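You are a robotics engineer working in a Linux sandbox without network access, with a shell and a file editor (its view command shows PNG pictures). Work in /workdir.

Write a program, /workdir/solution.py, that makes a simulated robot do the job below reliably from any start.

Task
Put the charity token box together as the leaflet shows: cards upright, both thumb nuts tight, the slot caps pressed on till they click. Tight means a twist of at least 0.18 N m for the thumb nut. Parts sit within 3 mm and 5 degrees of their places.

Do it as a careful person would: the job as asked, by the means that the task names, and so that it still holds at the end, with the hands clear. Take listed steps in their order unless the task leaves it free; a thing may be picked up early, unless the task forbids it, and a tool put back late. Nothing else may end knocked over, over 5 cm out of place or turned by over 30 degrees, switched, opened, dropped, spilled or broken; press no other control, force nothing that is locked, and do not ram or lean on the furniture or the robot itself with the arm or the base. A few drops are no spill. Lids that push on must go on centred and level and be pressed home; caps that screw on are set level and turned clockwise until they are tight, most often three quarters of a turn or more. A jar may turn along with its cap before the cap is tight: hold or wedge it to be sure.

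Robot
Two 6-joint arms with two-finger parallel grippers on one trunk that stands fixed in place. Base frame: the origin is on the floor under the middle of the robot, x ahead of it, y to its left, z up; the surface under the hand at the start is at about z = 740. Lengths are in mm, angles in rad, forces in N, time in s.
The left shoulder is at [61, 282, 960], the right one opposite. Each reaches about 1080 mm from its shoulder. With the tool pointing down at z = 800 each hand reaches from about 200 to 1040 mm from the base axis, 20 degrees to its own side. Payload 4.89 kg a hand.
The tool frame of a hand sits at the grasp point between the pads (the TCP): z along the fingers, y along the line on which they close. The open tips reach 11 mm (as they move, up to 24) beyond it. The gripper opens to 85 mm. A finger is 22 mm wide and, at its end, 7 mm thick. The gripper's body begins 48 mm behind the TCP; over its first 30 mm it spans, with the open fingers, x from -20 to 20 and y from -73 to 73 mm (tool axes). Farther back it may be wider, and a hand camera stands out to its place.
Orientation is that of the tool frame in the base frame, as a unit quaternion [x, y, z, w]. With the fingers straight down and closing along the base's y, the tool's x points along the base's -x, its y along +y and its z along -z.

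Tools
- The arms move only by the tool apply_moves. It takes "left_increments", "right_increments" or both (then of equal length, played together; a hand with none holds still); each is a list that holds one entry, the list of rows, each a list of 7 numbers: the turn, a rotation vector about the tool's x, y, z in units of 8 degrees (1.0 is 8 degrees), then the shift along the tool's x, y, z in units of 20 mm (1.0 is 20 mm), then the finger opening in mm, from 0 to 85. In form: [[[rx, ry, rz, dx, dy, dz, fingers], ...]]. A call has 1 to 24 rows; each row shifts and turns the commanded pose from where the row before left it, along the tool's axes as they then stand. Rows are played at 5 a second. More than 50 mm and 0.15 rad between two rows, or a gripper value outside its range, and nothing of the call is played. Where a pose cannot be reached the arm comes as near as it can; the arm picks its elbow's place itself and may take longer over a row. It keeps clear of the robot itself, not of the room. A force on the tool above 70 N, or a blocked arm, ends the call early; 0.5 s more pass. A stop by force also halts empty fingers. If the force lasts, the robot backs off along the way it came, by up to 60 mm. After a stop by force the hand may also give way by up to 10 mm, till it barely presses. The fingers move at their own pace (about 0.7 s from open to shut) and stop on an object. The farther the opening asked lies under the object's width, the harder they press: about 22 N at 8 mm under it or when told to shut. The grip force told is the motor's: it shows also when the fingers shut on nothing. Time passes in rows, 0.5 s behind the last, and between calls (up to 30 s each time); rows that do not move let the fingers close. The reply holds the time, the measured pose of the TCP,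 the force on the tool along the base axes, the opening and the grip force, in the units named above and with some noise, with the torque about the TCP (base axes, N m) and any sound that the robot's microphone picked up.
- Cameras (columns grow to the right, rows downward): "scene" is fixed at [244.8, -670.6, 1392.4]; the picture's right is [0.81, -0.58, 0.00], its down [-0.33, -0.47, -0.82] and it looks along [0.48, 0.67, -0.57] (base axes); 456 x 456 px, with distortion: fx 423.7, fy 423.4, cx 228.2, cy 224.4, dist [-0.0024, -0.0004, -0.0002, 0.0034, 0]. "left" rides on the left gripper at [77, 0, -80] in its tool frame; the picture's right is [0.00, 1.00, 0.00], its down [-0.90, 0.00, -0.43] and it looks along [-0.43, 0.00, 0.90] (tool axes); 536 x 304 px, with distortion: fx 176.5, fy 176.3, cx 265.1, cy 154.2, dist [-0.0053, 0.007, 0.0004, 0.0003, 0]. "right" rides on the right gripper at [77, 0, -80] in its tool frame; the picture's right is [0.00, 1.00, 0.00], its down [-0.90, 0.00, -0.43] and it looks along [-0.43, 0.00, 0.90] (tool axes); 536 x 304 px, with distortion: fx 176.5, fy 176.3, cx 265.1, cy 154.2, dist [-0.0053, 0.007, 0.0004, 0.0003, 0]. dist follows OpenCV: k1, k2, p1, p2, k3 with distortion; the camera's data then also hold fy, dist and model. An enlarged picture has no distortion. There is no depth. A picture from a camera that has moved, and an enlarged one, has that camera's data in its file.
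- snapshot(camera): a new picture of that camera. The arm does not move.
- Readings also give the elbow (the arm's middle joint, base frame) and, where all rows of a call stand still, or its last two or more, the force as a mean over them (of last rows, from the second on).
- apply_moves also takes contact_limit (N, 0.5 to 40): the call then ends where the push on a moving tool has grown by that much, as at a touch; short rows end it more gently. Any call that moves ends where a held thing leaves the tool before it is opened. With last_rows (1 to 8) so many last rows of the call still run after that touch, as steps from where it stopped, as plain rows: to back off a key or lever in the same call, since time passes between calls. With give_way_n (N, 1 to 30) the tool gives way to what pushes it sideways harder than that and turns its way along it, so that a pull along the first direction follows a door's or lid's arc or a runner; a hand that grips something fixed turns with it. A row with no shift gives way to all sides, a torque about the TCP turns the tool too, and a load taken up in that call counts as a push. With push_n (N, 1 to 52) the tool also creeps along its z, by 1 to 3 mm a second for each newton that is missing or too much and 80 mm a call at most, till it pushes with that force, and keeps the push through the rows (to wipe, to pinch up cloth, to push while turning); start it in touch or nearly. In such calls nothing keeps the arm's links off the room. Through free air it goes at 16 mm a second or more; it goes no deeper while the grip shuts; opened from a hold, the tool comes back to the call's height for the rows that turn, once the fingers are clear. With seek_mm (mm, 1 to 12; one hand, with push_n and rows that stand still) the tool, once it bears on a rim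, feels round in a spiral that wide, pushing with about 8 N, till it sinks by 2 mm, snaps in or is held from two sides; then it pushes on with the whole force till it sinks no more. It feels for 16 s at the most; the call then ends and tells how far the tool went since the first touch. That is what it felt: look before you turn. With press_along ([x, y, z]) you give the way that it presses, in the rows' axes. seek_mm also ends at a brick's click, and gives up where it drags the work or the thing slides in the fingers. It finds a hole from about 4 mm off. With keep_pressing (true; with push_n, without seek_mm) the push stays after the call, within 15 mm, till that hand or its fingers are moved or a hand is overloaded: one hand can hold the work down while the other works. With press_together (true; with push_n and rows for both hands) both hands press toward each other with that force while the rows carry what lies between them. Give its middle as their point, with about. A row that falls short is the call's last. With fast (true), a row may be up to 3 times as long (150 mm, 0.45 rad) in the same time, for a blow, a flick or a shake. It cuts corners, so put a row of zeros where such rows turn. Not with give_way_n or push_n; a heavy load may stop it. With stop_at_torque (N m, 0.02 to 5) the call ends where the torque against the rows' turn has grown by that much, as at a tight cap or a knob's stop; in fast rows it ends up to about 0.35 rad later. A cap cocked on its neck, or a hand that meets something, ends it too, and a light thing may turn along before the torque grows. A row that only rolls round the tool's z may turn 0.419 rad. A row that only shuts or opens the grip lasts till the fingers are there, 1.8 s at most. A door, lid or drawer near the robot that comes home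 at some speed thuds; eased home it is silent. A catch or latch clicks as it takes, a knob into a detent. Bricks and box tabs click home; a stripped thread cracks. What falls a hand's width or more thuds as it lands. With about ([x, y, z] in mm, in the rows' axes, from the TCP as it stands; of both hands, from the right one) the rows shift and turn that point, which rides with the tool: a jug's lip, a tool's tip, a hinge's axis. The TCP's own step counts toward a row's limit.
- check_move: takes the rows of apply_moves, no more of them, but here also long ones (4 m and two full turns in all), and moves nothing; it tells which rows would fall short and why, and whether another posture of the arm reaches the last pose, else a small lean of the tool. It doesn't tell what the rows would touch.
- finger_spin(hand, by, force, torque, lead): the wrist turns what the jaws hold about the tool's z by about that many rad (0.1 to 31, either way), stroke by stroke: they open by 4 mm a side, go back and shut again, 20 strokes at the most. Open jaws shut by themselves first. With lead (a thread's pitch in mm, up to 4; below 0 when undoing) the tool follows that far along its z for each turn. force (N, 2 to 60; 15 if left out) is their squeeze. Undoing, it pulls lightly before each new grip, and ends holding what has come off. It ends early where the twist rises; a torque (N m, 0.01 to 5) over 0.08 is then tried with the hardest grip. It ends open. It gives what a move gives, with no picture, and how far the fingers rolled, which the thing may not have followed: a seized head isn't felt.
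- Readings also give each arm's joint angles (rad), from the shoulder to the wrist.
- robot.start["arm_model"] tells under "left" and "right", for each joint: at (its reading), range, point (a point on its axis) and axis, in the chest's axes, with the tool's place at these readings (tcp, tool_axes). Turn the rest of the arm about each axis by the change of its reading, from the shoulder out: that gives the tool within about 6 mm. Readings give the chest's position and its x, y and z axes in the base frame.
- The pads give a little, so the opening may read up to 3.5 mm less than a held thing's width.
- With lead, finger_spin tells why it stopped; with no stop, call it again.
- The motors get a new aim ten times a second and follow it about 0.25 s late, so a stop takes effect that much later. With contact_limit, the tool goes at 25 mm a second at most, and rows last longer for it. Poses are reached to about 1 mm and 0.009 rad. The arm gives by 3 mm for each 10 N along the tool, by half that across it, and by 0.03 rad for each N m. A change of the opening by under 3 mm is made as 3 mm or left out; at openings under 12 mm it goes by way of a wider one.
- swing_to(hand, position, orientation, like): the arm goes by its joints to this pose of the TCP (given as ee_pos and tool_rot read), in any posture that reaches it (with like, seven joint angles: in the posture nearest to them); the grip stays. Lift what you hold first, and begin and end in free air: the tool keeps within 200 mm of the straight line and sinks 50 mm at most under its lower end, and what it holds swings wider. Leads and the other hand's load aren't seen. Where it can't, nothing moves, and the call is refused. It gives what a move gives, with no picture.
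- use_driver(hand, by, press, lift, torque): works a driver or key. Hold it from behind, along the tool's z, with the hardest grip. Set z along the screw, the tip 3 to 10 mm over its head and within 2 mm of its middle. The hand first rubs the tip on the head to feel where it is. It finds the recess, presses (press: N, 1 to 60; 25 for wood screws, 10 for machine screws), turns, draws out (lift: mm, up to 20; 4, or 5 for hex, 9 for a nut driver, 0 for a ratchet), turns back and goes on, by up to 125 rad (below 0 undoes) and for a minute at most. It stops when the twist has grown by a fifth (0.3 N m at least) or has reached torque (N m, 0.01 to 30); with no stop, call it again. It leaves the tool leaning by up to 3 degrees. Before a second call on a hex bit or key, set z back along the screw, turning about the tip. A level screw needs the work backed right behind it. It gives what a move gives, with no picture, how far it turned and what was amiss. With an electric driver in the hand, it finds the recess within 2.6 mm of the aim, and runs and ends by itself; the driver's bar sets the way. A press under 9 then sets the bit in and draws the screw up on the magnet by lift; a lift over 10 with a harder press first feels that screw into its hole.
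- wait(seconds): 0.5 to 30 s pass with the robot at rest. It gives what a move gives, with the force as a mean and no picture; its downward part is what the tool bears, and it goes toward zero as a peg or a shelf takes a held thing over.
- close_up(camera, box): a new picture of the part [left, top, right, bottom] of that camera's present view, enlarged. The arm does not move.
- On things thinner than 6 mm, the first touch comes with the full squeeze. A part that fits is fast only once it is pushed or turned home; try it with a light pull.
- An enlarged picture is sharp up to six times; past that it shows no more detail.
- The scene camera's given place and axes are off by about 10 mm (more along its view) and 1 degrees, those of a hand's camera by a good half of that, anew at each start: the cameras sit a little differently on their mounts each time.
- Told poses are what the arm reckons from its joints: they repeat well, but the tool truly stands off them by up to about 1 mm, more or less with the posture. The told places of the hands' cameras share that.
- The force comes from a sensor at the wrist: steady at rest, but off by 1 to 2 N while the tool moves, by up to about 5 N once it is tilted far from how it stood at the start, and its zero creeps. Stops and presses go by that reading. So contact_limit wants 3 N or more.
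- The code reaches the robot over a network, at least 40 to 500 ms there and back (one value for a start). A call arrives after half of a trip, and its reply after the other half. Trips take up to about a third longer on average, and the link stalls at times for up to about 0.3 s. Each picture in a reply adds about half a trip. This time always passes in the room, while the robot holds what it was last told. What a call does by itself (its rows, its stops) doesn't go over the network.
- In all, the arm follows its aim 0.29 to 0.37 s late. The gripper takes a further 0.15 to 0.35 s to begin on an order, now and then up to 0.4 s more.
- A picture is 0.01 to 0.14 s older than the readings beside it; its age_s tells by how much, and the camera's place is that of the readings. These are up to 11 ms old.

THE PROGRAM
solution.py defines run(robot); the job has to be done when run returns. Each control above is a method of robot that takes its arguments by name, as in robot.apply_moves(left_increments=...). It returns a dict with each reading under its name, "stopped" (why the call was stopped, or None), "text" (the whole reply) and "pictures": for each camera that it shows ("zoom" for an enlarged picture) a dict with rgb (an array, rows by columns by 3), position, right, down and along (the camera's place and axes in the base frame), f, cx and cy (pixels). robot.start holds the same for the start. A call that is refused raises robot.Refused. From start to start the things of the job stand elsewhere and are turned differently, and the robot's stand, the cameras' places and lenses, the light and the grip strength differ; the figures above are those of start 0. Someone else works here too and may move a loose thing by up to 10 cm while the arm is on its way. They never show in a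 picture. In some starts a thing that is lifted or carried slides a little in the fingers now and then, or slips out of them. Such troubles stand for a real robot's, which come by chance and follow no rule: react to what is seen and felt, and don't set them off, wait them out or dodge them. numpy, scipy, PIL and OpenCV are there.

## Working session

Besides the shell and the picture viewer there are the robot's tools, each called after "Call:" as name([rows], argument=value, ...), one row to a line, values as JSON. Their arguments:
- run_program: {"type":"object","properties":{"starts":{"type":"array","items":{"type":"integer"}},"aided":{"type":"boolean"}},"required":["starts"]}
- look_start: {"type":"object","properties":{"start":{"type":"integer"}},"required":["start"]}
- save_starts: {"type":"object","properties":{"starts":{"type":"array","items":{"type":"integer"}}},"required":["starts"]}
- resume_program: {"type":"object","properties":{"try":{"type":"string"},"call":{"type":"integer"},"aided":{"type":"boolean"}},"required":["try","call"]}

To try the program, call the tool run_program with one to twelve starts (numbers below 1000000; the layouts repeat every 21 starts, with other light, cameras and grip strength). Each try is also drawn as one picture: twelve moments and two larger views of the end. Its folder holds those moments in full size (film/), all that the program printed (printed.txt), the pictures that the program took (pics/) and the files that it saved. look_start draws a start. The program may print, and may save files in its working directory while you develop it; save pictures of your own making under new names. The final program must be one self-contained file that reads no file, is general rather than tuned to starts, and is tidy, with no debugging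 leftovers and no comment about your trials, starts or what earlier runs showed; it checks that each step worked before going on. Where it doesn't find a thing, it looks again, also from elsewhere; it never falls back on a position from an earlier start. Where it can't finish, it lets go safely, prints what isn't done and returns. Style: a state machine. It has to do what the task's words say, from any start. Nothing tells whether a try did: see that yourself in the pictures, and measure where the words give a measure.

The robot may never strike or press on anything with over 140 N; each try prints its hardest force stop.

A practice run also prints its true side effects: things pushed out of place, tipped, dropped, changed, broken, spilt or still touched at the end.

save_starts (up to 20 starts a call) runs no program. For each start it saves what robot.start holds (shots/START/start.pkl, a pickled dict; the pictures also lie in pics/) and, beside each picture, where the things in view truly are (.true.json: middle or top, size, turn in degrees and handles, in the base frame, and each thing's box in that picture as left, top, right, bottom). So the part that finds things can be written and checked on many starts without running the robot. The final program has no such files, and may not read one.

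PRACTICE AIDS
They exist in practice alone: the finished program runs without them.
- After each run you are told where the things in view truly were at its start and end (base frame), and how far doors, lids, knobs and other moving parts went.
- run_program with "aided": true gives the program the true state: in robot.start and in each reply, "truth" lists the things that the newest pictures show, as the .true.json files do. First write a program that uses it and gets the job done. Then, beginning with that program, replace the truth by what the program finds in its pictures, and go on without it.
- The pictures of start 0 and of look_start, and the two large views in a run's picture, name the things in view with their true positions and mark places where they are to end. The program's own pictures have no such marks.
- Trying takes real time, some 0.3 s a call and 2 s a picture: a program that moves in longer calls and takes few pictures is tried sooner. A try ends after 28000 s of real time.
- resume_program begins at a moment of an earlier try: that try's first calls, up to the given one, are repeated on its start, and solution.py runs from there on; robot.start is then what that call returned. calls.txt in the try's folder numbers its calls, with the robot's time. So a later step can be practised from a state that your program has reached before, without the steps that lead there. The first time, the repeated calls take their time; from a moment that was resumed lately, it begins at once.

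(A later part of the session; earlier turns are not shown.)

View /workdir/view/t2.png

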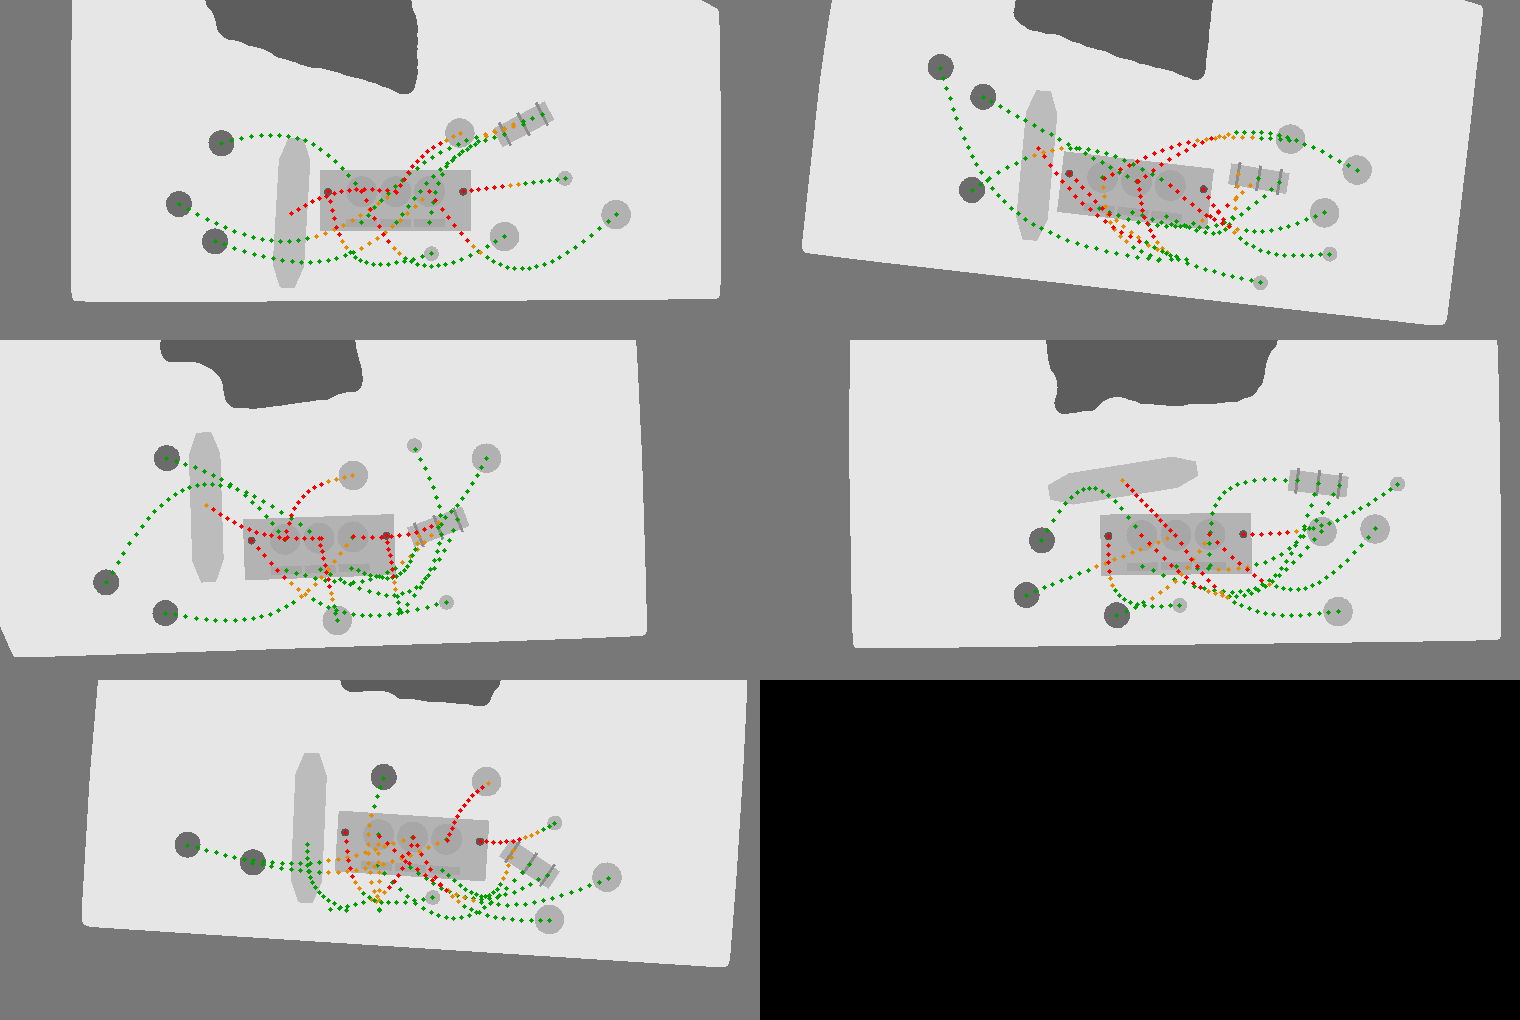

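Call:
run_program(starts=[0,1,4,6,8,9,10,26,12,13], aided=true)

```text
start 0: the program ran to its end; ended at 373 s after 284 calls; force stops 0; side effects: none; picture: runs/019_start0/film.png
truly, at the start (base frame, mm): token tube middle [716.0, 369.0, 791.0], turned 16.0 degrees; token tube middle [913.0, 356.0, 791.0], turned -124.0 degrees; token tube middle [791.0, 441.0, 791.0], turned -11.0 degrees; top plate middle [773.0, 216.0, 746.0], turned -3.0 degrees; blue cause card middle [950.0, -248.0, 770.0], turned 28.0 degrees; yellow cause card middle [969.0, -285.0, 770.0], turned 28.0 degrees; red cause card middle [930.0, -211.0, 770.0], turned 28.0 degrees; thumb nut middle [842.0, -332.0, 748.0], turned -1.0 degrees; thumb nut middle [691.0, -64.0, 748.0], turned -151.0 degrees; blue slot cap middle [725.0, -210.0, 749.0], turned 37.0 degrees; yellow slot cap middle [933.0, -121.0, 749.0], turned 63.0 degrees; red slot cap middle [769.0, -434.0, 749.0], turned -8.0 degrees; token box base middle [797.0, 7.0, 809.0], turned -90.0 degrees
truly, at the end (base frame, mm): token tube middle [716.0, 369.0, 791.0], turned 16.0 degrees; token tube middle [913.0, 356.0, 791.0], turned -124.0 degrees; token tube middle [791.0, 441.0, 791.0], turned -11.0 degrees; top plate middle [773.0, 216.0, 746.0], turned -3.0 degrees; blue cause card middle [753.0, 75.0, 783.0], turned -90.0 degrees; yellow cause card middle [754.0, 6.0, 783.0], turned 90.0 degrees; red cause card middle [936.0, -208.0, 770.0], turned 28.0 degrees; thumb nut middle [842.0, -332.0, 748.0], turned -1.0 degrees; thumb nut middle [691.0, -64.0, 748.0], turned -151.0 degrees; blue slot cap middle [725.0, -210.0, 749.0], turned 37.0 degrees; yellow slot cap middle [933.0,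 -121.0, 749.0], turned 63.0 degrees; red slot cap middle [769.0, -434.0, 749.0], turned -8.0 degrees
Can't go on: all tries at the red card have failed
Not done: the red card is not in its place; the tube behind the red card is not in its place; the tube behind the yellow card is not in its place; the tube behind the blue card is not in its place; the top plate is not in its place; the left thumb nut is not in its place; the right thumb nut is not in its place; the blue cap is not in its place; the yellow cap is not in its place; the red cap is not in its place.

start 1: the program ran to its end; ended at 306 s after 259 calls; force stops 0; side effects: none; picture: runs/019_start1/film.png
truly, at the start (base frame, mm): token tube middle [1065.0, 437.0, 791.0], turned 173.0 degrees; token tube middle [819.0, 375.0, 791.0], turned -89.0 degrees; token tube middle [1006.0, 352.0, 791.0], turned -36.0 degrees; top plate middle [868.0, 246.0, 746.0], turned -5.0 degrees; blue cause card middle [842.0, -199.0, 770.0], turned -10.0 degrees; yellow cause card middle [835.0, -240.0, 770.0], turned -10.0 degrees; red cause card middle [849.0, -157.0, 770.0], turned -10.0 degrees; thumb nut middle [691.0, -341.0, 748.0], turned 69.0 degrees; thumb nut middle [634.0, -202.0, 748.0], turned -136.0 degrees; blue slot cap middle [921.0, -262.0, 749.0], turned 177.0 degrees; yellow slot cap middle [860.0, -395.0, 749.0], turned 32.0 degrees; red slot cap middle [774.0, -331.0, 749.0], turned -4.0 degrees; token box base middle [819.0, 48.0, 809.0], turned -97.0 degrees; card rack middle [842.0, -199.0, 748.0], turned -100.0 degrees
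truly, at the end (base frame, mm): token tube middle [1065.0, 437.0, 791.0], turned 173.0 degrees; token tube middle [819.0, 375.0, 791.0], turned -89.0 degrees; token tube middle [1006.0, 352.0, 791.0], turned -36.0 degrees; top plate middle [868.0, 246.0, 746.0], turned -5.0 degrees; blue cause card middle [782.0, 121.0, 783.0], turned -97.0 degrees; yellow cause card middle [834.0, -240.0, 770.0], turned -9.0 degrees; red cause card middle [849.0, -157.0, 770.0], turned -10.0 degrees; thumb nut middle [691.0, -341.0, 748.0], turned 69.0 degrees; thumb nut middle [634.0, -202.0, 748.0], turned -136.0 degrees; blue slot cap middle [921.0, -262.0, 749.0], turned 177.0 degrees; yellow slot cap middle [860.0, -395.0, 749.0], turned 32.0 degrees; red slot cap middle [774.0, -331.0, 749.0], turned -4.0 degrees
Can't go on: all tries at the yellow card have failed
Not done: the yellow card is not in its place; the red card is not in its place; the tube behind the red card is not in its place; the tube behind the yellow card is not in its place; the tube behind the blue card is not in its place; the top plate is not in its place; the left thumb nut is not in its place; the right thumb nut is not in its place; the blue cap is not in its place; the yellow cap is not in its place; the red cap is not in its place.

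start 4: the program ran to its end; ended at 887 s after 368 calls; force stops 0; side effects: none; picture: runs/019_start4/film.png
truly, at the start (base frame, mm): token tube middle [648.0, 85.0, 791.0], turned -109.0 degrees; token tube middle [689.0, 266.0, 791.0], turned -135.0 degrees; token tube middle [797.0, 236.0, 791.0], turned -161.0 degrees; top plate middle [918.0, 73.0, 746.0], turned -81.0 degrees; blue cause card middle [912.0, -317.0, 770.0], turned -7.0 degrees; yellow cause card middle [907.0, -359.0, 770.0], turned -7.0 degrees; red cause card middle [917.0, -275.0, 770.0], turned -7.0 degrees; thumb nut middle [911.0, -476.0, 748.0], turned -30.0 degrees; thumb nut middle [668.0, -41.0, 748.0], turned -98.0 degrees; blue slot cap middle [815.0, -324.0, 749.0], turned -75.0 degrees; yellow slot cap middle [655.0, -358.0, 749.0], turned -92.0 degrees; red slot cap middle [821.0, -431.0, 749.0], turned 7.0 degrees; card rack middle [912.0, -317.0, 748.0], turned -97.0 degrees; token box base middle [790.0, -33.0, 809.0], turned -89.0 degrees
truly, at the end (base frame, mm): token tube middle [809.0, -102.0, 809.0], turned -93.0 degrees; token tube middle [808.0, -33.0, 809.0], turned 168.0 degrees; token tube middle [806.0, 35.0, 809.0], turned 151.0 degrees; top plate middle [808.0, -33.0, 862.0], turned -90.0 degrees; blue cause card middle [745.0, 34.0, 783.0], turned -90.0 degrees; yellow cause card middle [746.0, -34.0, 783.0], turned 91.0 degrees; red cause card middle [747.0, -101.0, 783.0], turned 90.0 degrees; thumb nut middle [809.0, -168.0, 876.0], turned -37.0 degrees; thumb nut middle [806.0, 102.0, 876.0], turned -103.0 degrees; blue slot cap middle [807.0, 35.0, 872.0], turned -89.0 degrees; yellow slot cap middle [808.0, -33.0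, 872.0], turned -89.0 degrees; red slot cap middle [808.0, -101.0, 872.0], turned 91.0 degrees
The token box is put together.

start 6: the program ran to its end; ended at 1645 s after 645 calls; force stops 0; side effects: none; picture: runs/019_start6/film.png
truly, at the start (base frame, mm): token tube middle [610.0, 330.0, 791.0], turned -162.0 degrees; token tube middle [805.0, 309.0, 791.0], turned -92.0 degrees; token tube middle [713.0, 407.0, 791.0], turned -134.0 degrees; top plate middle [943.0, 140.0, 746.0], turned -77.0 degrees; blue cause card middle [863.0, -187.0, 770.0], turned -1.0 degrees; yellow cause card middle [863.0, -229.0, 770.0], turned -1.0 degrees; red cause card middle [864.0, -145.0, 770.0], turned -1.0 degrees; thumb nut middle [642.0, -274.0, 748.0], turned -180.0 degrees; thumb nut middle [925.0, -61.0, 748.0], turned -14.0 degrees; blue slot cap middle [715.0, -236.0, 749.0], turned -46.0 degrees; yellow slot cap middle [709.0, -331.0, 749.0], turned 19.0 degrees; red slot cap middle [850.0, -357.0, 749.0], turned -27.0 degrees; token box base middle [793.0, 44.0, 809.0], turned -92.0 degrees; card rack middle [863.0, -187.0, 748.0], turned -91.0 degrees
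truly, at the end (base frame, mm): 
Can't go on: all tries at the left thumb nut have failed
Not done: the left thumb nut is not in its place; the right thumb nut is not in its place; the blue cap is not in its place; the yellow cap is not in its place; the red cap is not in its place.

start 8: the program ran to its end; ended at 399 s after 317 calls; force stops 0; side effects: none; picture: runs/019_start8/film.png
truly, at the start (base frame, mm): token tube middle [783.0, 412.0, 791.0], turned -104.0 degrees; token tube middle [1061.0, 414.0, 791.0], turned 2.0 degrees; token tube middle [901.0, 452.0, 791.0], turned 162.0 degrees; top plate middle [866.0, 304.0, 746.0], turned 1.0 degrees; blue cause card middle [892.0, -199.0, 770.0], turned 18.0 degrees; yellow cause card middle [905.0, -239.0, 770.0], turned 18.0 degrees; red cause card middle [879.0, -159.0, 770.0], turned 18.0 degrees; thumb nut middle [991.0, -61.0, 748.0], turned -173.0 degrees; thumb nut middle [1034.0, 106.0, 748.0], turned 162.0 degrees; blue slot cap middle [730.0, -264.0, 749.0], turned 59.0 degrees; yellow slot cap middle [904.0, -349.0, 749.0], turned 103.0 degrees; red slot cap middle [693.0, -133.0, 749.0], turned 170.0 degrees; card rack middle [892.0, -199.0, 748.0], turned -72.0 degrees; token box base middle [856.0, 95.0, 809.0], turned -93.0 degrees
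truly, at the end (base frame, mm): token tube middle [783.0, 412.0, 791.0], turned -104.0 degrees; token tube middle [1061.0, 414.0, 791.0], turned 2.0 degrees; token tube middle [901.0, 452.0, 791.0], turned 162.0 degrees; top plate middle [866.0, 304.0, 746.0], turned 1.0 degrees; blue cause card middle [815.0, 166.0, 783.0], turned 87.0 degrees; yellow cause card middle [903.0, -240.0, 770.0], turned 17.0 degrees; red cause card middle [879.0, -159.0, 770.0], turned 18.0 degrees; thumb nut middle [991.0, -61.0, 748.0], turned -173.0 degrees; thumb nut middle [1034.0, 106.0, 748.0], turned 162.0 degrees; blue slot cap middle [730.0, -264.0, 749.0], turned 59.0 degrees; yellow slot cap middle [904.0, -349.0, 749.0], turned 103.0 degrees; red slot cap middle [693.0, -133.0, 749.0], turned 170.0 degrees
Can't go on: all tries at the yellow card have failed
Not done: the yellow card is not in its place; the red card is not in its place; the tube behind the red card is not in its place; the tube behind the yellow card is not in its place; the tube behind the blue card is not in its place; the top plate is not in its place; the left thumb nut is not in its place; the right thumb nut is not in its place; the blue cap is not in its place; the yellow cap is not in its place; the red cap is not in its place.

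start 9: the program ran to its end; ended at 1023 s after 414 calls; force stops 0; side effects: none; picture: runs/019_start9/film.png
truly, at the start (base frame, mm): token tube middle [869.0, 423.0, 791.0], turned 69.0 degrees; token tube middle [834.0, 293.0, 791.0], turned 79.0 degrees; token tube middle [1004.0, 31.0, 791.0], turned -125.0 degrees; top plate middle [903.0, 181.0, 746.0], turned -2.0 degrees; blue cause card middle [831.0, -261.0, 770.0], turned -34.0 degrees; yellow cause card middle [808.0, -295.0, 770.0], turned -34.0 degrees; red cause card middle [854.0, -226.0, 770.0], turned -34.0 degrees; thumb nut middle [912.0, -310.0, 748.0], turned -143.0 degrees; thumb nut middle [763.0, -67.0, 748.0], turned 171.0 degrees; blue slot cap middle [804.0, -415.0, 749.0], turned -61.0 degrees; yellow slot cap middle [720.0, -299.0, 749.0], turned -116.0 degrees; red slot cap middle [995.0, -174.0, 749.0], turned -90.0 degrees; card rack middle [831.0, -261.0, 748.0], turned -124.0 degrees
truly, at the end (base frame, mm): token tube middle [884.0, -25.0, 809.0], turned -4.0 degrees; token tube middle [880.0, -94.0, 809.0], turned 42.0 degrees; token tube middle [888.0, 42.0, 809.0], turned 175.0 degrees; top plate middle [885.0, -25.0, 862.0], turned -94.0 degrees; blue cause card middle [828.0, 46.0, 783.0], turned -94.0 degrees; yellow cause card middle [823.0, -23.0, 783.0], turned 86.0 degrees; red cause card middle [819.0, -90.0, 783.0], turned 86.0 degrees; thumb nut middle [875.0, -161.0, 876.0], turned -152.0 degrees; thumb nut middle [893.0, 109.0, 876.0], turned 158.0 degrees; blue slot cap middle [890.0, 43.0, 872.0], turned -93.0 degrees; yellow slot cap middle [885.0, -25.0, 872.0], turned -94.0 degrees; red slot cap middle [880.0, -93.0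, 872.0], turned -94.0 degrees
The token box is put together.

start 10: the program ran to its end; ended at 333 s after 287 calls; force stops 0; side effects: none; picture: runs/019_start10/film.png
truly, at the start (base frame, mm): token tube middle [963.0, 465.0, 791.0], turned -84.0 degrees; token tube middle [714.0, 586.0, 791.0], turned 78.0 degrees; token tube middle [653.0, 468.0, 791.0], turned 56.0 degrees; top plate middle [865.0, 387.0, 746.0], turned 2.0 degrees; blue cause card middle [825.0, -77.0, 770.0], turned 21.0 degrees; yellow cause card middle [840.0, -116.0, 770.0], turned 21.0 degrees; red cause card middle [810.0, -38.0, 770.0], turned 21.0 degrees; thumb nut middle [674.0, -94.0, 748.0], turned 149.0 degrees; thumb nut middle [988.0, -30.0, 748.0], turned -91.0 degrees; blue slot cap middle [928.0, 93.0, 749.0], turned 62.0 degrees; yellow slot cap middle [638.0, 125.0, 749.0], turned -50.0 degrees; red slot cap middle [963.0, -174.0, 749.0], turned 143.0 degrees; card rack middle [825.0, -77.0, 748.0], turned -69.0 degrees
truly, at the end (base frame, mm): token tube middle [963.0, 465.0, 791.0], turned -84.0 degrees; token tube middle [714.0, 586.0, 791.0], turned 78.0 degrees; token tube middle [653.0, 468.0, 791.0], turned 56.0 degrees; top plate middle [865.0, 387.0, 746.0], turned 2.0 degrees; blue cause card middle [739.0, 228.0, 783.0], turned -89.0 degrees; yellow cause card middle [741.0, 159.0, 783.0], turned 92.0 degrees; red cause card middle [808.0, -38.0, 770.0], turned 22.0 degrees; thumb nut middle [674.0, -94.0, 748.0], turned 149.0 degrees; thumb nut middle [988.0, -30.0, 748.0], turned -91.0 degrees; blue slot cap middle [928.0, 93.0, 749.0], turned 62.0 degrees; yellow slot cap middle [638.0, 125.0, 749.0], turned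 -50.0 degrees; red slot cap middle [963.0, -174.0, 749.0], turned 143.0 degrees
Can't go on: all tries at the red card have failed
Not done: the red card is not in its place; the tube behind the red card is not in its place; the tube behind the yellow card is not in its place; the tube behind the blue card is not in its place; the top plate is not in its place; the left thumb nut is not in its place; the right thumb nut is not in its place; the blue cap is not in its place; the yellow cap is not in its place; the red cap is not in its place.

start 26: the program ran to its end; ended at 410 s after 296 calls; force stops 0; side effects: none; picture: runs/019_start26/film.png
truly, at the start (base frame, mm): token tube middle [696.0, 596.0, 791.0], turned 10.0 degrees; token tube middle [956.0, 370.0, 791.0], turned -82.0 degrees; token tube middle [942.0, 530.0, 791.0], turned 179.0 degrees; top plate middle [688.0, 341.0, 746.0], turned 91.0 degrees; blue cause card middle [859.0, -71.0, 770.0], turned 2.0 degrees; yellow cause card middle [861.0, -113.0, 770.0], turned 2.0 degrees; red cause card middle [858.0, -29.0, 770.0], turned 2.0 degrees; thumb nut middle [767.0, -5.0, 748.0], turned 154.0 degrees; thumb nut middle [961.0, 302.0, 748.0], turned 128.0 degrees; blue slot cap middle [780.0, -239.0, 749.0], turned -34.0 degrees; yellow slot cap middle [1039.0, -167.0, 749.0], turned 121.0 degrees; red slot cap middle [981.0, 102.0, 749.0], turned -35.0 degrees; token box base middle [831.0, 208.0, 809.0], turned -85.0 degrees; card rack middle [859.0, -71.0, 748.0], turned -88.0 degrees
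truly, at the end (base frame, mm): token tube middle [696.0, 596.0, 791.0], turned 10.0 degrees; token tube middle [956.0, 370.0, 791.0], turned -82.0 degrees; token tube middle [942.0, 530.0, 791.0], turned 179.0 degrees; top plate middle [688.0, 341.0, 746.0], turned 91.0 degrees; blue cause card middle [782.0, 272.0, 783.0], turned -85.0 degrees; yellow cause card middle [788.0, 205.0, 783.0], turned -85.0 degrees; red cause card middle [860.0, -29.0, 770.0], turned 3.0 degrees; thumb nut middle [767.0, -5.0, 748.0], turned 154.0 degrees; thumb nut middle [961.0, 302.0, 748.0], turned 128.0 degrees; blue slot cap middle [780.0, -239.0, 749.0], turned -34.0 degrees; yellow slot cap middle [1039.0, -167.0, 749.0], turned 121.0 degrees; red slot cap middle [981.0, 102.0, 749.0], turned -35.0 degrees
Can't go on: all tries at the red card have failed
Not done: the red card is not in its place; the tube behind the red card is not in its place; the tube behind the yellow card is not in its place; the tube behind the blue card is not in its place; the top plate is not in its place; the left thumb nut is not in its place; the right thumb nut is not in its place; the blue cap is not in its place; the yellow cap is not in its place; the red cap is not in its place.

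start 12: the program ran to its end; ended at 1177 s after 409 calls; force stops 0; side effects: none; picture: runs/019_start12/film.png
truly, at the start (base frame, mm): token tube middle [672.0, 76.0, 791.0], turned 12.0 degrees; token tube middle [927.0, 124.0, 791.0], turned 22.0 degrees; token tube middle [868.0, 242.0, 791.0], turned -167.0 degrees; top plate middle [672.0, 288.0, 746.0], turned 98.0 degrees; blue cause card middle [752.0, -255.0, 770.0], turned 17.0 degrees; yellow cause card middle [764.0, -295.0, 770.0], turned 17.0 degrees; red cause card middle [740.0, -214.0, 770.0], turned 17.0 degrees; thumb nut middle [897.0, -111.0, 748.0], turned 41.0 degrees; thumb nut middle [626.0, -80.0, 748.0], turned 146.0 degrees; blue slot cap middle [927.0, -424.0, 749.0], turned -71.0 degrees; yellow slot cap middle [614.0, -173.0, 749.0], turned 90.0 degrees; red slot cap middle [607.0, -301.0, 749.0], turned 151.0 degrees; card rack middle [752.0, -255.0, 748.0], turned -73.0 degrees; token box base middle [789.0, -15.0, 809.0], turned -97.0 degrees
truly, at the end (base frame, mm): token tube middle [799.0, -86.0, 809.0], turned 16.0 degrees; token tube middle [815.0, 50.0, 809.0], turned -39.0 degrees; token tube middle [806.0, -17.0, 809.0], turned 119.0 degrees; top plate middle [807.0, -17.0, 862.0], turned 83.0 degrees; blue cause card middle [753.0, 57.0, 783.0], turned -97.0 degrees; yellow cause card middle [745.0, -10.0, 783.0], turned 83.0 degrees; red cause card middle [737.0, -77.0, 783.0], turned 83.0 degrees; thumb nut middle [791.0, -151.0, 876.0], turned -135.0 degrees; thumb nut middle [822.0, 118.0, 876.0], turned 151.0 degrees; blue slot cap middle [815.0, 50.0, 871.0], turned -96.0 degrees; yellow slot cap middle [807.0, -17.0,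 872.0], turned 82.0 degrees; red slot cap middle [799.0, -84.0, 871.0], turned 84.0 degrees
Not done: the blue cap has not clicked; the red cap has not clicked.

start 13: the program ran to its end; ended at 1070 s after 351 calls; force stops 0; side effects: none; picture: runs/019_start13/film.png
truly, at the start (base frame, mm): token tube middle [630.0, 208.0, 791.0], turned -56.0 degrees; token tube middle [621.0, 369.0, 791.0], turned -124.0 degrees; token tube middle [731.0, 466.0, 791.0], turned 146.0 degrees; top plate middle [838.0, 337.0, 746.0], turned -7.0 degrees; blue cause card middle [890.0, -172.0, 770.0], turned 6.0 degrees; yellow cause card middle [895.0, -214.0, 770.0], turned 6.0 degrees; red cause card middle [885.0, -130.0, 770.0], turned 6.0 degrees; thumb nut middle [635.0, -145.0, 748.0], turned -144.0 degrees; thumb nut middle [950.0, -64.0, 748.0], turned 122.0 degrees; blue slot cap middle [659.0, -56.0, 749.0], turned 37.0 degrees; yellow slot cap middle [779.0, -351.0, 749.0], turned -178.0 degrees; red slot cap middle [863.0, -299.0, 749.0], turned -52.0 degrees
truly, at the end (base frame, mm): token tube middle [793.0, 86.0, 809.0], turned -105.0 degrees; token tube middle [795.0, 18.0, 809.0], turned 176.0 degrees; token tube middle [793.0, 154.0, 809.0], turned 67.0 degrees; top plate middle [794.0, 86.0, 862.0], turned -89.0 degrees; blue cause card middle [730.0, 152.0, 783.0], turned -90.0 degrees; yellow cause card middle [731.0, 84.0, 783.0], turned 91.0 degrees; red cause card middle [733.0, 16.0, 783.0], turned 91.0 degrees; thumb nut middle [792.0, 221.0, 876.0], turned -135.0 degrees; thumb nut middle [795.0, -49.0, 876.0], turned 92.0 degrees; blue slot cap middle [793.0, 154.0, 872.0], turned 91.0 degrees; yellow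 slot cap middle [794.0, 86.0, 872.0], turned -89.0 degrees; red slot cap middle [795.0, 18.0, 872.0], turned -89.0 degrees
The token box is put together.
```

```bash
cd /workdir; for s in 0 1 8 10 26; do echo "## $s"; grep -m1 -B14 -A3 "\[find_box" runs/019_start$s/log.txt | grep -v "fit CARD" | cut -c1-200| tail -9; done
```

```text
## 0
## 1
## 8
## 10
## 26
    #87 apply_moves t=155.0 ['contact_limit'] p=[857.9, -113.2, 795.2] F=[-0.2, 0.6, 0.3] T=[-0.09, 0.0, -0.02] op=22.1 
  [carry] #88 t=156.4
    route 23 rows, heights [17, 41, 40, 42, 41, 42, 52, 52] cpu 0.1
  [align] #89 t=162.1
    fit SOCKETS green #90 sup=0.63 at=[830.17 207.4  740.  ] d=[-1.12 -0.59  0.  ] r=[-0.   -0.   -0.76] TRUE-est=[ 0.8  0.6 -0.5] yaw0.7 tilt0
  [find_box] #90 t=162.1
    fit SOCKETS green #96 sup=0.89 at=[831.28 208.08 740.  ] d=[-0.01  0.08  0.  ] r=[-0.   -0.    0.02] TRUE-est=[-0.3 -0.1 -0.5] yaw-0.1 tilt0
    fit SOCKETS green #96 sup=0.89 at=[831.28 208.08 740.01] d=[-0.  0.  0.] r=[-0. -0.  0.] TRUE-est=[-0.3 -0.1 -0.5] yaw-0.1 tilt0
    fit SOCKETS green #96 sup=0.89 at=[831.28 208.08 740.  ] d=[-0.72  0.08  0.  ] r=[-0.   -0.   -0.93] TRUE-est=[-0.3 -0.1 -0.5] yaw-0.1 tilt0
```

```bash
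cd /workdir; cat dev/v.py; grep -A60 -m1 "== left thumb" runs/019_start6/log.txt | cut -c1-260 | grep -v "fit SOCK"| head -48
```

```text
# v.py run n1 n2 ... : the fits drawn in the views with these call numbers
import sys; sys.path.insert(0,'/workdir/dev')
from lib import *
D,arms,views=load(f'runs/{sys.argv[1]}/data.pkl')
for s,(p,R) in D['mounts'].items(): arms[s].mount=Pose(p,R)
ims=[]
for n in sys.argv[2:]:
    i=[k for k,v in enumerate(D['views']) if v['n']==int(n.rstrip('r'))][0]
    items=[(getattr(sol,f['shape']),f['colour'],Pose(*f['pose'])) for f in D['fits'] if i in f['views']]
    ims.append(np.uint8(views[i].rgb) if n.endswith('r') else draw(views[i],items))
sheet(ims,'view/v.png',3 if len(ims)>4 else 2)
== left thumb nut from [ 641.98 -273.4   740.  ] left lean 0/0 w 27.5 cost 20 cpu 0.5
  [locate] #203 t=408.1
  [pick] #206 t=412.2
    fit NUT black #208 sup=1.00 at=[ 642.28 -273.82  740.  ] d=[ 0.46 -0.49  0.  ] r=[ 0.  0. -0.] TRUE-est=[-0.3 -0.2 -0.5] yaw0.0 tilt0
    #210 apply_moves t=420.6 ['contact_limit'] p=[642.2, -273.5, 766.9] F=[-0.1, 0.7, 0.6] T=[-0.07, -0.03, 0.01] op=45.2 
  [carry] #211 t=422.2
    route 30 rows, heights [12, 25, 25, 25, 25, 53, 92, 123, 153, 163] cpu 0.4
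    #212 apply_moves t=426.4 [] p=[677.2, -50.9, 792.0] F=[0.0, 0.0, -0.3] T=[0.02, -0.03, 0.01] op=15.1 stopped in row 15 (left hand): the held thing left the tool; the commanded pose is now the measured one
  [scan] #213 t=428.1
  [search] #219 t=442.0
    TRUTH NUT black [('thum', [675.0, -88.0, 753.0], 145.0, 90), ('thum', [925.0, -61.0, 748.0], -14.0, 0)]
    patches [([676.0, -88.0, 740.0], 1.19), ([858.0, 28.0, 740.0], 0.13)]
    patches []
    FALLEN NUT black #226 near [676.25 -87.81 740.  ] sup=0.80 mid=[675.21 -88.31 753.9 ] tilt 90 cpu 1.7 TRUE-est=[-0.2  0.3 -0.9] yaw-0.0 tilt90
== RELAY NUT black to [660.   0.] tilt 0 from [925.26 -60.11 739.99] right lean 10/10 w 27.5 cost 26 cpu 0.8
  [locate] #226 t=461.1
  [pick] #231 t=475.9
    fit NUT black #233 sup=1.00 at=[925.37 -61.12 739.99] d=[-0.06  0.35  0.  ] r=[-0. -0.  0.] TRUE-est=[-0.4  0.1 -0.5] yaw-0.0 tilt0
    #235 apply_moves t=484.1 ['contact_limit'] p=[925.7, -64.0, 767.7] F=[0.9, -0.7, -0.4] T=[0.15, 0.13, 0.02] op=46.1 
  [carry] #236 t=486.0
    route 27 rows, heights [13, 53, 109, 124, 55, 52, 52, 52, 50] cpu 0.1
    #237 apply_moves t=489.0 [] p=[843.1, -137.4, 891.8] F=[0.7, -0.8, -1.3] T=[0.18, 0.09, 0.01] op=15.1 heard: thud | stopped in row 10 (right hand): the held thing left the tool; the commanded pose is now the measured one
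  [scan] #238 t=490.3
  [search] #244 t=505.8
    TRUTH NUT black [('thum', [675.0, -88.0, 753.0], 145.0, 90), ('thum', [925.0, -61.0, 749.0], -15.0, 0)]
    patches [([590.0, -97.0, 740.0], 2.55), ([871.0, -87.0, 740.0], 2.02), ([862.0, 123.0, 740.0], 0.55), ([819.0, 156.0, 740.0], 0.47), ([827.0, 235.0, 740.0], 0.74)]
    patches [([832.0, 40.0, 856.0], 0.22), ([802.0, 64.0, 856.0], 0.18), ([807.0, 119.0, 856.0], 0.37)]
    FALLEN NUT black #251 near [871.36 -87.46 740.  ] sup=0.73 mid=[873.05 -86.8  748.5 ] tilt 180 cpu 1.6 TRUE-est=[52.  25.8  0.5] yaw-0.0 tilt0
== NOPLAN left thumb nut cpu 0.3
  [scan] #251 t=525.1
  [search] #258 t=544.7
    TRUTH NUT black [('thum', [675.0, -88.0, 753.0], 145.0, 90), ('thum', [925.0, -61.0, 749.0], -15.0, 0)]
    MOVED NUT black [873.05 -86.8  757.  ] -> [870.57 -88.51 740.  ] tilt 0 TRUE-est=[54.4 27.5  0.5] yaw-0.0 tilt0
    patches [([676.0, -87.0, 740.0], 1.33), ([843.0, 157.0, 740.0], 0.53)]
    patches [([797.0, 60.0, 856.0], 0.11)]
    FALLEN NUT black #265 near [676.39 -87.34 740.  ] sup=0.80 mid=[675.37 -88.22 753.87] tilt 90 cpu 1.7 TRUE-est=[-0.4  0.2 -0.9] yaw0.0 tilt90
== NOPLAN left thumb nut cpu 0.3
  [scan] #265 t=564.5
  [search] #272 t=584.3
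    TRUTH NUT black [('thum', [675.0, -88.0, 753.0], 145.0, 90), ('thum', [925.0, -61.0, 749.0], -15.0, 0)]
    patches [([821.0, -102.0, 740.0], 0.13), ([676.0, -87.0, 740.0], 1.35), ([835.0, 150.0, 740.0], 0.42)]
    patches [([796.0, 54.0, 856.0], 0.14)]
    FALLEN NUT black #279 near [676.42 -87.18 740.  ] sup=0.78 mid=[675.52 -88.44 753.88] tilt 90 cpu 1.5 TRUE-est=[-0.5  0.4 -0.9] yaw0.0 tilt90
== NOPLAN left thumb nut cpu 0.3
  [scan] #279 t=604.0
  [search] #286 t=623.5
    TRUTH NUT black [('thum', [675.0, -88.0, 753.0], 145.0, 90), ('thum', [925.0, -61.0, 749.0], -15.0, 0)]
    patches [([821.0, -100.0, 740.0], 0.17), ([676.0, -87.0, 740.0], 1.34), ([851.0, 159.0, 740.0], 0.52)]
```

```bash
cd /workdir; for s in 0 1 8 10 26; do echo "## $s"; grep -m1 -B4 -A9 "\[scan" runs/019_start$s/log.txt | cut -c1-210; tail -9 runs/019_start$s/log.txt | head -5 | cut -c1-200; done 2>&1 | head -64
```

```text
## 0
    fit CARD red #271 sup=0.87 at=[754.07 -61.09 772.82] d=[ 0.5   0.54 -4.37] r=[-0.15  0.11  0.18] TRUE-est=[ 0.9 -3.1  4.2] yaw-1.2 tilt1
  [insert] #272 t=349.7
    #275 apply_moves t=354.5 ['contact_limit'] p=[754.6, -63.3, 824.4] F=[-0.2, 0.0, 1.6] T=[0.03, 0.04, 0.01] op=3.8 stopped in row 3 (right hand): TOUCH
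  [align] #276 t=355.6
  [finish] #276 t=355.6
## 1
    fit CARD yellow #246 sup=0.64 at=[775.28  54.23 769.9 ] d=[-0.69 -0.52 -1.52] r=[ 0.15 -0.46 -0.53] TRUE-est=[ 0.9 -2.9  8.1] yaw-1.6 tilt1
  [insert] #247 t=283.8
    #250 apply_moves t=288.0 ['contact_limit'] p=[774.8, 50.2, 814.8] F=[0.3, -0.8, 1.8] T=[0.1, 0.05, 0.0] op=4.2 stopped in row 3 (right hand): TOUCH
  [align] #251 t=289.0
  [finish] #251 t=289.0
## 8
    fit SOCKETS green #82 sup=0.88 at=[855.8   94.69 740.  ] d=[-0. -0. -0.] r=[-0. -0. -0.] TRUE-est=[ 0.2  0.3 -0.5] yaw-0.1 tilt0
    fit SOCKETS green #82 sup=0.58 at=[852.33  26.16 740.  ] d=[-1.67  2.16  0.  ] r=[ 0.   -0.   -2.93] TRUE-est=[ 3.7 68.8 -0.5] yaw-0.1 tilt0
    fit SOCKETS green #82 sup=0.58 at=[852.32  25.92 740.  ] d=[-0.01 -0.24  0.  ] r=[ 0. -0.  0.] TRUE-est=[ 3.7 69.1 -0.5] yaw-0.1 tilt0
    fit CARD blue #89 sup=0.38 at=[815.57 161.18 762.36] d=[3.65 0.43 4.56] r=[ 3.25 -0.73 -0.38] TRUE-est=[4.8 2.4 0.7] yaw3.3 tilt16
  [scan] #89 t=155.8
  [search] #97 t=174.8
    TRUTH CARD blue [('blue', [819.0, 164.0, 788.0], 90.0, 16), ('yell', [905.0, -239.0, 770.0], 18.0, 0), ('red ', [879.0, -159.0, 770.0], 18.0, 0)]
    UNSEEN RACK black [ 892.27 -199.42  740.  ]
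    patches [([821.0, 162.0, 740.0], 0.36)]
    FALLEN CARD blue #104 near [821.38 162.15 740.  ] sup=0.86 mid=[819.49 163.1  787.64] tilt 16 cpu 0.4 TRUE-est=[-0.5  0.9  0.4] yaw0.9 tilt16
== blue card from [814.89 157.93 763.61] left lean 10/10 w 4 cost 24 cpu 0.1
  [locate] #104 t=192.0
    fit SOCKETS green #108 sup=0.76 at=[855.49  95.14 740.  ] d=[-0.31  0.46  0.  ] r=[ 0.   -0.    0.13] TRUE-est=[ 0.5 -0.1 -0.5] yaw-0.2 tilt0
  [pick] #108 t=200.0
    fit CARD yellow #304 sup=0.41 at=[811.21  96.57 768.67] d=[ 0.04 -0.4  -0.1 ] r=[0.21 0.13 0.04] TRUE-est=[-0.1 -2.7  9.3] yaw-1.0 tilt1
  [insert] #305 t=375.9
    #308 apply_moves t=379.6 ['contact_limit'] p=[811.2, 94.1, 815.9] F=[0.7, 0.0, 0.7] T=[0.0, 0.09, 0.02] op=4.0 stopped in row 3 (right hand): TOUCH
  [align] #309 t=380.7
  [finish] #309 t=380.7
## 10
    fit CARD red #274 sup=0.74 at=[743.01  92.4  772.48] d=[-0.79 -0.08 -3.38] r=[-0.07 -0.03 -0.22] TRUE-est=[1.1 3.5 6.5] yaw0.9 tilt1
  [insert] #275 t=310.5
    #278 apply_moves t=314.3 ['contact_limit'] p=[743.4, 97.1, 818.4] F=[-0.3, -0.5, 1.9] T=[0.1, 0.0, -0.03] op=4.0 stopped in row 3 (left hand): TOUCH
  [align] #279 t=315.2
  [finish] #279 t=315.2
## 26
    fit CARD red #283 sup=0.77 at=[793.54 137.21 772.05] d=[-0.39 -0.22 -3.09] r=[ 0.12  0.09 -0.2 ] TRUE-est=[-0.4  1.8  8. ] yaw1.0 tilt1
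  [insert] #284 t=385.8
    #287 apply_moves t=390.5 ['contact_limit'] p=[792.8, 138.2, 814.7] F=[-0.6, -0.2, 0.2] T=[0.02, -0.05, 0.02] op=3.9 stopped in row 3 (left hand): TOUCH
  [align] #288 t=391.6
  [finish] #288 t=391.6
```

```bash
cd /workdir; python3 dev/v.py 019_start6 240r 242r 244r 247 249 251; grep -A22 "== blue cap" runs/019_start12/log.txt | grep -v fit | cut -c1-220; grep -E "push_n" runs/019_start12/log.txt | cut -c1-300
```

```text
== blue cap from [ 925.92 -425.05  740.  ] right lean 0/0 w 57 cost 10 cpu 0.2
  [locate] #311 t=988.6
  [pick] #314 t=992.4
    #318 apply_moves t=1001.0 ['contact_limit'] p=[927.2, -425.0, 767.7] F=[0.1, -1.0, 2.0] T=[0.15, 0.02, 0.01] op=75.2 
  [carry] #319 t=1002.6
    route 30 rows, heights [12, 25, 25, 25, 25, 64, 105, 152, 152, 153] cpu 0.6
  [align] #321 t=1011.4
  [insert] #323 t=1011.4
    #326 apply_moves t=1018.9 ['contact_limit'] p=[813.7, 50.6, 889.1] F=[0.3, -0.5, 1.9] T=[0.07, 0.01, 0.03] op=56.4 stopped in row 7 (right hand): TOUCH
  [check] #328 t=1022.1
  [press] #330 t=1024.0
    #335 apply_moves t=1035.9 ['contact_limit'] p=[813.7, 50.9, 904.1] F=[-1.7, -1.5, 7.2] T=[0.05, 0.09, 0.02] op=0.0 stopped in row 8 (right hand): TOUCH
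    #336 apply_moves t=1038.0 ['push_n', 'press_along'] p=[813.6, 50.9, 903.9] F=[-3.0, -2.8, 45.5] T=[-0.05, 0.47, 0.01] op=0.0 
    SHORT right by 22 of [814.01  50.18 925.5 ]
    SHORT right by 5 of [814.01  50.18 920.5 ]
    #251 apply_moves t=536.9 ['push_n', 'press_along', 'seek_mm'] p=[822.2, 117.3, 900.8] F=[-3.9, -1.2, 1.6] T=[0.14, -0.17, 0.0] op=26.8 the left tool went since the first touch: [-0.7, 0.3, -4.0] | stopped in row 3 (left hand): it sank and bears again, or is held from two sides; the commanded pos
    #336 apply_moves t=1038.0 ['push_n', 'press_along'] p=[813.6, 50.9, 903.9] F=[-3.0, -2.8, 45.5] T=[-0.05, 0.47, 0.01] op=0.0 
    #341 apply_moves t=1047.6 ['push_n', 'press_along'] p=[813.2, 50.7, 903.9] F=[-1.9, -2.3, 49.4] T=[-0.08, 0.52, 0.01] op=0.0 
    #346 apply_moves t=1057.4 ['push_n', 'press_along'] p=[813.6, 50.3, 903.9] F=[-3.6, -2.8, 49.4] T=[-0.06, 0.39, -0.01] op=0.0 
    #371 apply_moves t=1103.6 ['push_n', 'press_along'] p=[806.0, -17.6, 904.0] F=[-6.1, -4.2, 45.5] T=[-0.02, 0.53, 0.01] op=0.0 heard: snap
    #396 apply_moves t=1151.0 ['push_n', 'press_along'] p=[798.1, -85.5, 903.9] F=[-7.7, -2.9, 46.5] T=[-0.19, 0.44, 0.0] op=0.0 
    #401 apply_moves t=1160.6 ['push_n', 'press_along'] p=[797.7, -85.6, 903.9] F=[-8.5, -3.9, 50.3] T=[-0.13, 0.57, 0.01] op=0.0 
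    #406 apply_moves t=1170.3 ['push_n', 'press_along'] p=[798.0, -85.0, 903.9] F=[-8.2, -4.2, 50.2] T=[-0.09, 0.55, 0.0] op=0.0 
```

View /workdir/view/v.png

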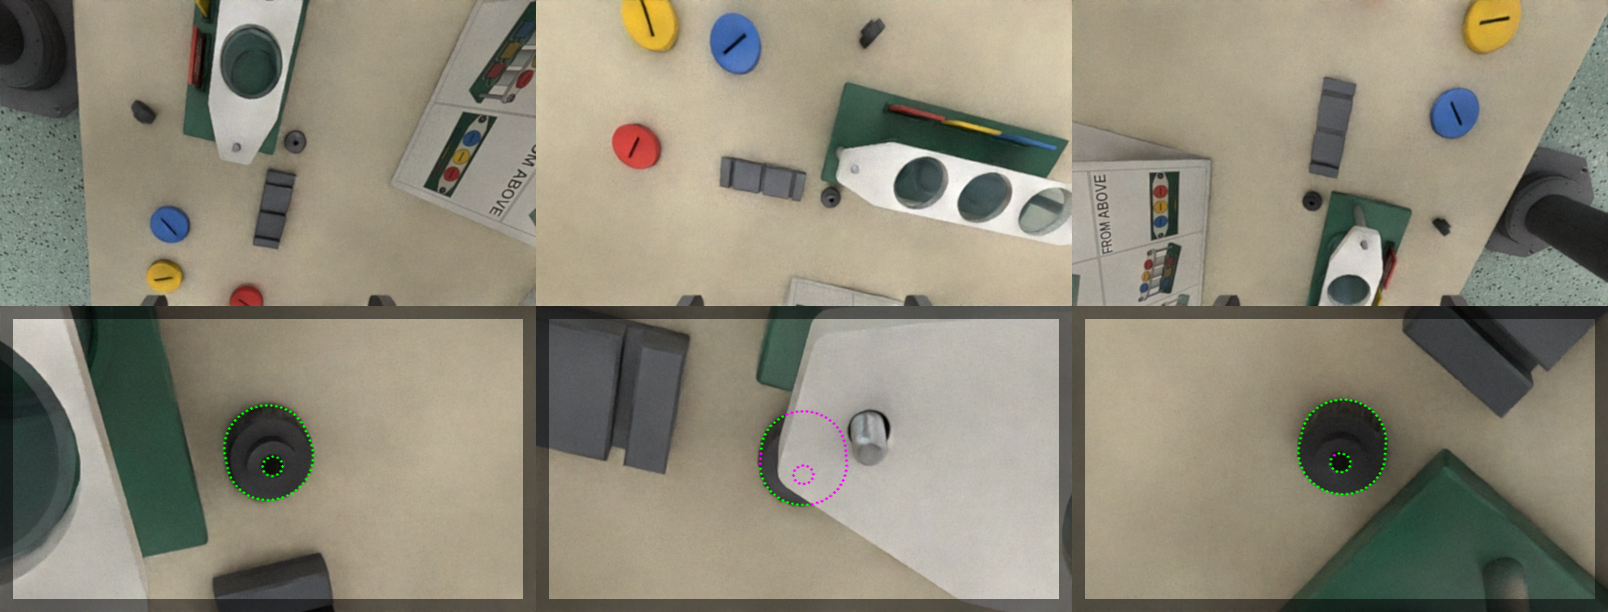

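```bash
cd /workdir; for f in runs/01[679]*/log.txt; do awk -v f=${f:5:11} '/^== /{if(buf)print f,buf; buf=""; on=($0~/^== [a-z]+ cap/); if(on){buf=$2" "; for(i=1;i<=NF;i++) if($i=="lean") buf=buf $(i-1)" "$(i+1)}} on&&/\[insert/{ins=1} /^== /{ins=0} on&&ins&&/apply_moves/{match($0,/p=\[[^]]*\]/); split(substr($0,RSTART+3,RLENGTH-4),p,","); match($0,/F=\[[^]]*\]/); split(substr($0,RSTART+3,RLENGTH-4),F,","); buf=buf" |"($0~/seek/?"S":$0~/push_n/?"P":"")p[3]" F"F[3]($0~/snap/?" SNAP":"")} on&&ins&&/fit CAP/{match($0,/at=\[[^]]*\]/); split(substr($0,RSTART+4,RLENGTH-5),a," "); match($0,/TRUE-est=\[[^]]*\]/); split(substr($0,RSTART+10,RLENGTH-11),e," "); if(a[3]<870) buf=buf" (z "a[3]+e[3]+9.5" "$NF")"} END{if(buf)print f,buf}' $f; done | cut -c1-170
```

```text
016_start25 blue right 0 | 895.1 F 0.0 |S 891.9 F 0.5 | 895.1 F 0.2 |S 891.9 F 0.0 | 894.7 F -0.4 |S 891.6 F 1.6 (z 873.03 tilt0) | 906.5 F -0.2 |P 905.0 F 44.0 SNAP
016_start25 yellow right 0 | 895.4 F -0.1 |S 891.5 F 0.2 (z 873 tilt0) | 906.4 F 0.1 |P 905.0 F 44.8 SNAP
016_start25 red right 0 | 894.3 F -0.2 |S 891.1 F -0.7 (z 873.05 tilt0) | 906.4 F 0.1 |P 905.0 F 44.4 SNAP
017_start11 blue right 10 | 893.2 F 2.2 (z 872.97 tilt0) | 907.2 F 1.8 |P 905.9 F 43.9 SNAP
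017_start11 yellow right 0 | 891.1 F 2.4 (z 873.04 tilt0) | 906.1 F 1.6 |P 904.9 F 43.0 SNAP
017_start11 red right 0 | 891.9 F 2.1 (z 873.01 tilt0) | 906.1 F 2.7 |P 904.5 F 44.0 SNAP |S F
017_start2/ blue right 15 | 896.1 F 1.4 (z 873.05 tilt0) | 908.3 F 1.1 |P 906.8 F 42.2 SNAP
017_start2/ yellow left 0 | 892.0 F 1.0 (z 873.01 tilt0) | 906.0 F 1.9 |P 904.5 F 46.1 SNAP
017_start2/ red right 0 | 895.8 F 0.4 |S 891.2 F 2.4 (z 872.98 tilt0) | 906.6 F 1.9 |P 905.0 F 43.8 SNAP |S F
017_start3/ blue left 0 | 890.8 F 0.3 (z 870.96 tilt0) | 904.5 F -0.4 |P 904.3 F 45.2
017_start3/ yellow right 0 | 892.5 F 1.5 (z 872.97 tilt0) | 906.8 F 1.7 |P 905.3 F 43.6 SNAP
017_start3/ red right 0 | 890.2 F 0.7 (z 871 tilt0) | 905.2 F 2.6 |P 905.0 F 46.3 |S F
017_start5/ blue left 15 | 894.3 F 0.3 (z 872.98 tilt0) | 905.6 F 1.3 |P 904.4 F 46.1 SNAP
017_start5/ yellow left 0 | 891.4 F 0.8 (z 872.98 tilt0) | 905.9 F 0.5 |P 904.3 F 45.2 SNAP
017_start5/ red left 0 | 891.7 F 0.6 (z 873.03 tilt0) | 905.7 F 1.1 |P 904.4 F 43.5 SNAP |S F
017_start7/ blue right 5 | 895.0 F 0.3 |S 892.3 F 0.7 (z 872.98 tilt0) | 907.0 F 1.3 |P 905.7 F 43.9 SNAP
017_start7/ yellow right 0 | 891.7 F 1.5 (z 872.96 tilt0) | 906.7 F 0.8 |P 905.3 F 44.5 SNAP
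017_start7/ red right 0 | 891.0 F 1.3 (z 873 tilt0) | 906.7 F 1.0 |P 905.2 F 45.7 SNAP |S F
019_start12 blue right 0/0 | 889.1 F 1.9 (z 871.02 tilt0) | 904.1 F 7.2 |P 903.9 F 45.5 | 904.3 F 2.2 |P 903.9 F 49.4 | 904.1 F 2.4 |P 903.9 F 49.4
019_start12 yellow right 0/0 | 891.6 F 2.8 (z 872.95 tilt0) | 905.5 F 1.6 |P 904.0 F 45.5 SNAP
019_start12 red right 0/0 | 890.4 F 2.4 (z 870.96 tilt0) | 904.1 F 1.3 |P 903.9 F 46.5 | 904.1 F 1.9 |P 903.9 F 50.3 | 904.1 F 2.1 |P 903.9 F 50.2 |S F
019_start13 blue left 0/0
019_start13 blue left 0/0 | 891.3 F 1.3 (z 872.99 tilt0) | 906.6 F 0.9 |P 905.3 F 44.7 SNAP
019_start13 yellow right 0/0 | 891.9 F -0.4 (z 872.99 tilt0) | 906.5 F -0.4 |P 905.0 F 44.0 SNAP
019_start13 red right 0/0 | 891.4 F -0.1 (z 873 tilt0) | 906.3 F -0.6 |P 905.0 F 44.3 SNAP |P F
019_start4/ blue right 0/0
019_start4/ blue right 0/0 | 891.9 F 0.7 (z 872.99 tilt0) | 906.9 F 0.7 |P 905.3 F 44.0 SNAP
019_start4/ yellow right 0/0 | 892.1 F 0.7 (z 873 tilt0) | 906.6 F 0.5 |P 905.4 F 43.4 SNAP
019_start4/ red right 0/0 | 893.7 F -1.0 |S 890.6 F 0.4 (z 872.99 tilt0) | 906.8 F -0.2 |P 905.3 F 44.7 SNAP |S F
019_start9/ blue right 15/15 | 893.4 F 2.4 (z 873.01 tilt0) | 906.7 F 2.7 |P 905.3 F 43.3 SNAP
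019_start9/ yellow right 5/5
019_start9/ yellow right 5/5 | 892.5 F 2.4 (z 873.03 tilt0) | 905.7 F 2.0 |P 904.3 F 45.1 SNAP
019_start9/ red right 15/15 | 894.2 F 3.3 (z 873.04 tilt0) | 905.0 F 1.9 |P 903.7 F 45.0 SNAP | F
```

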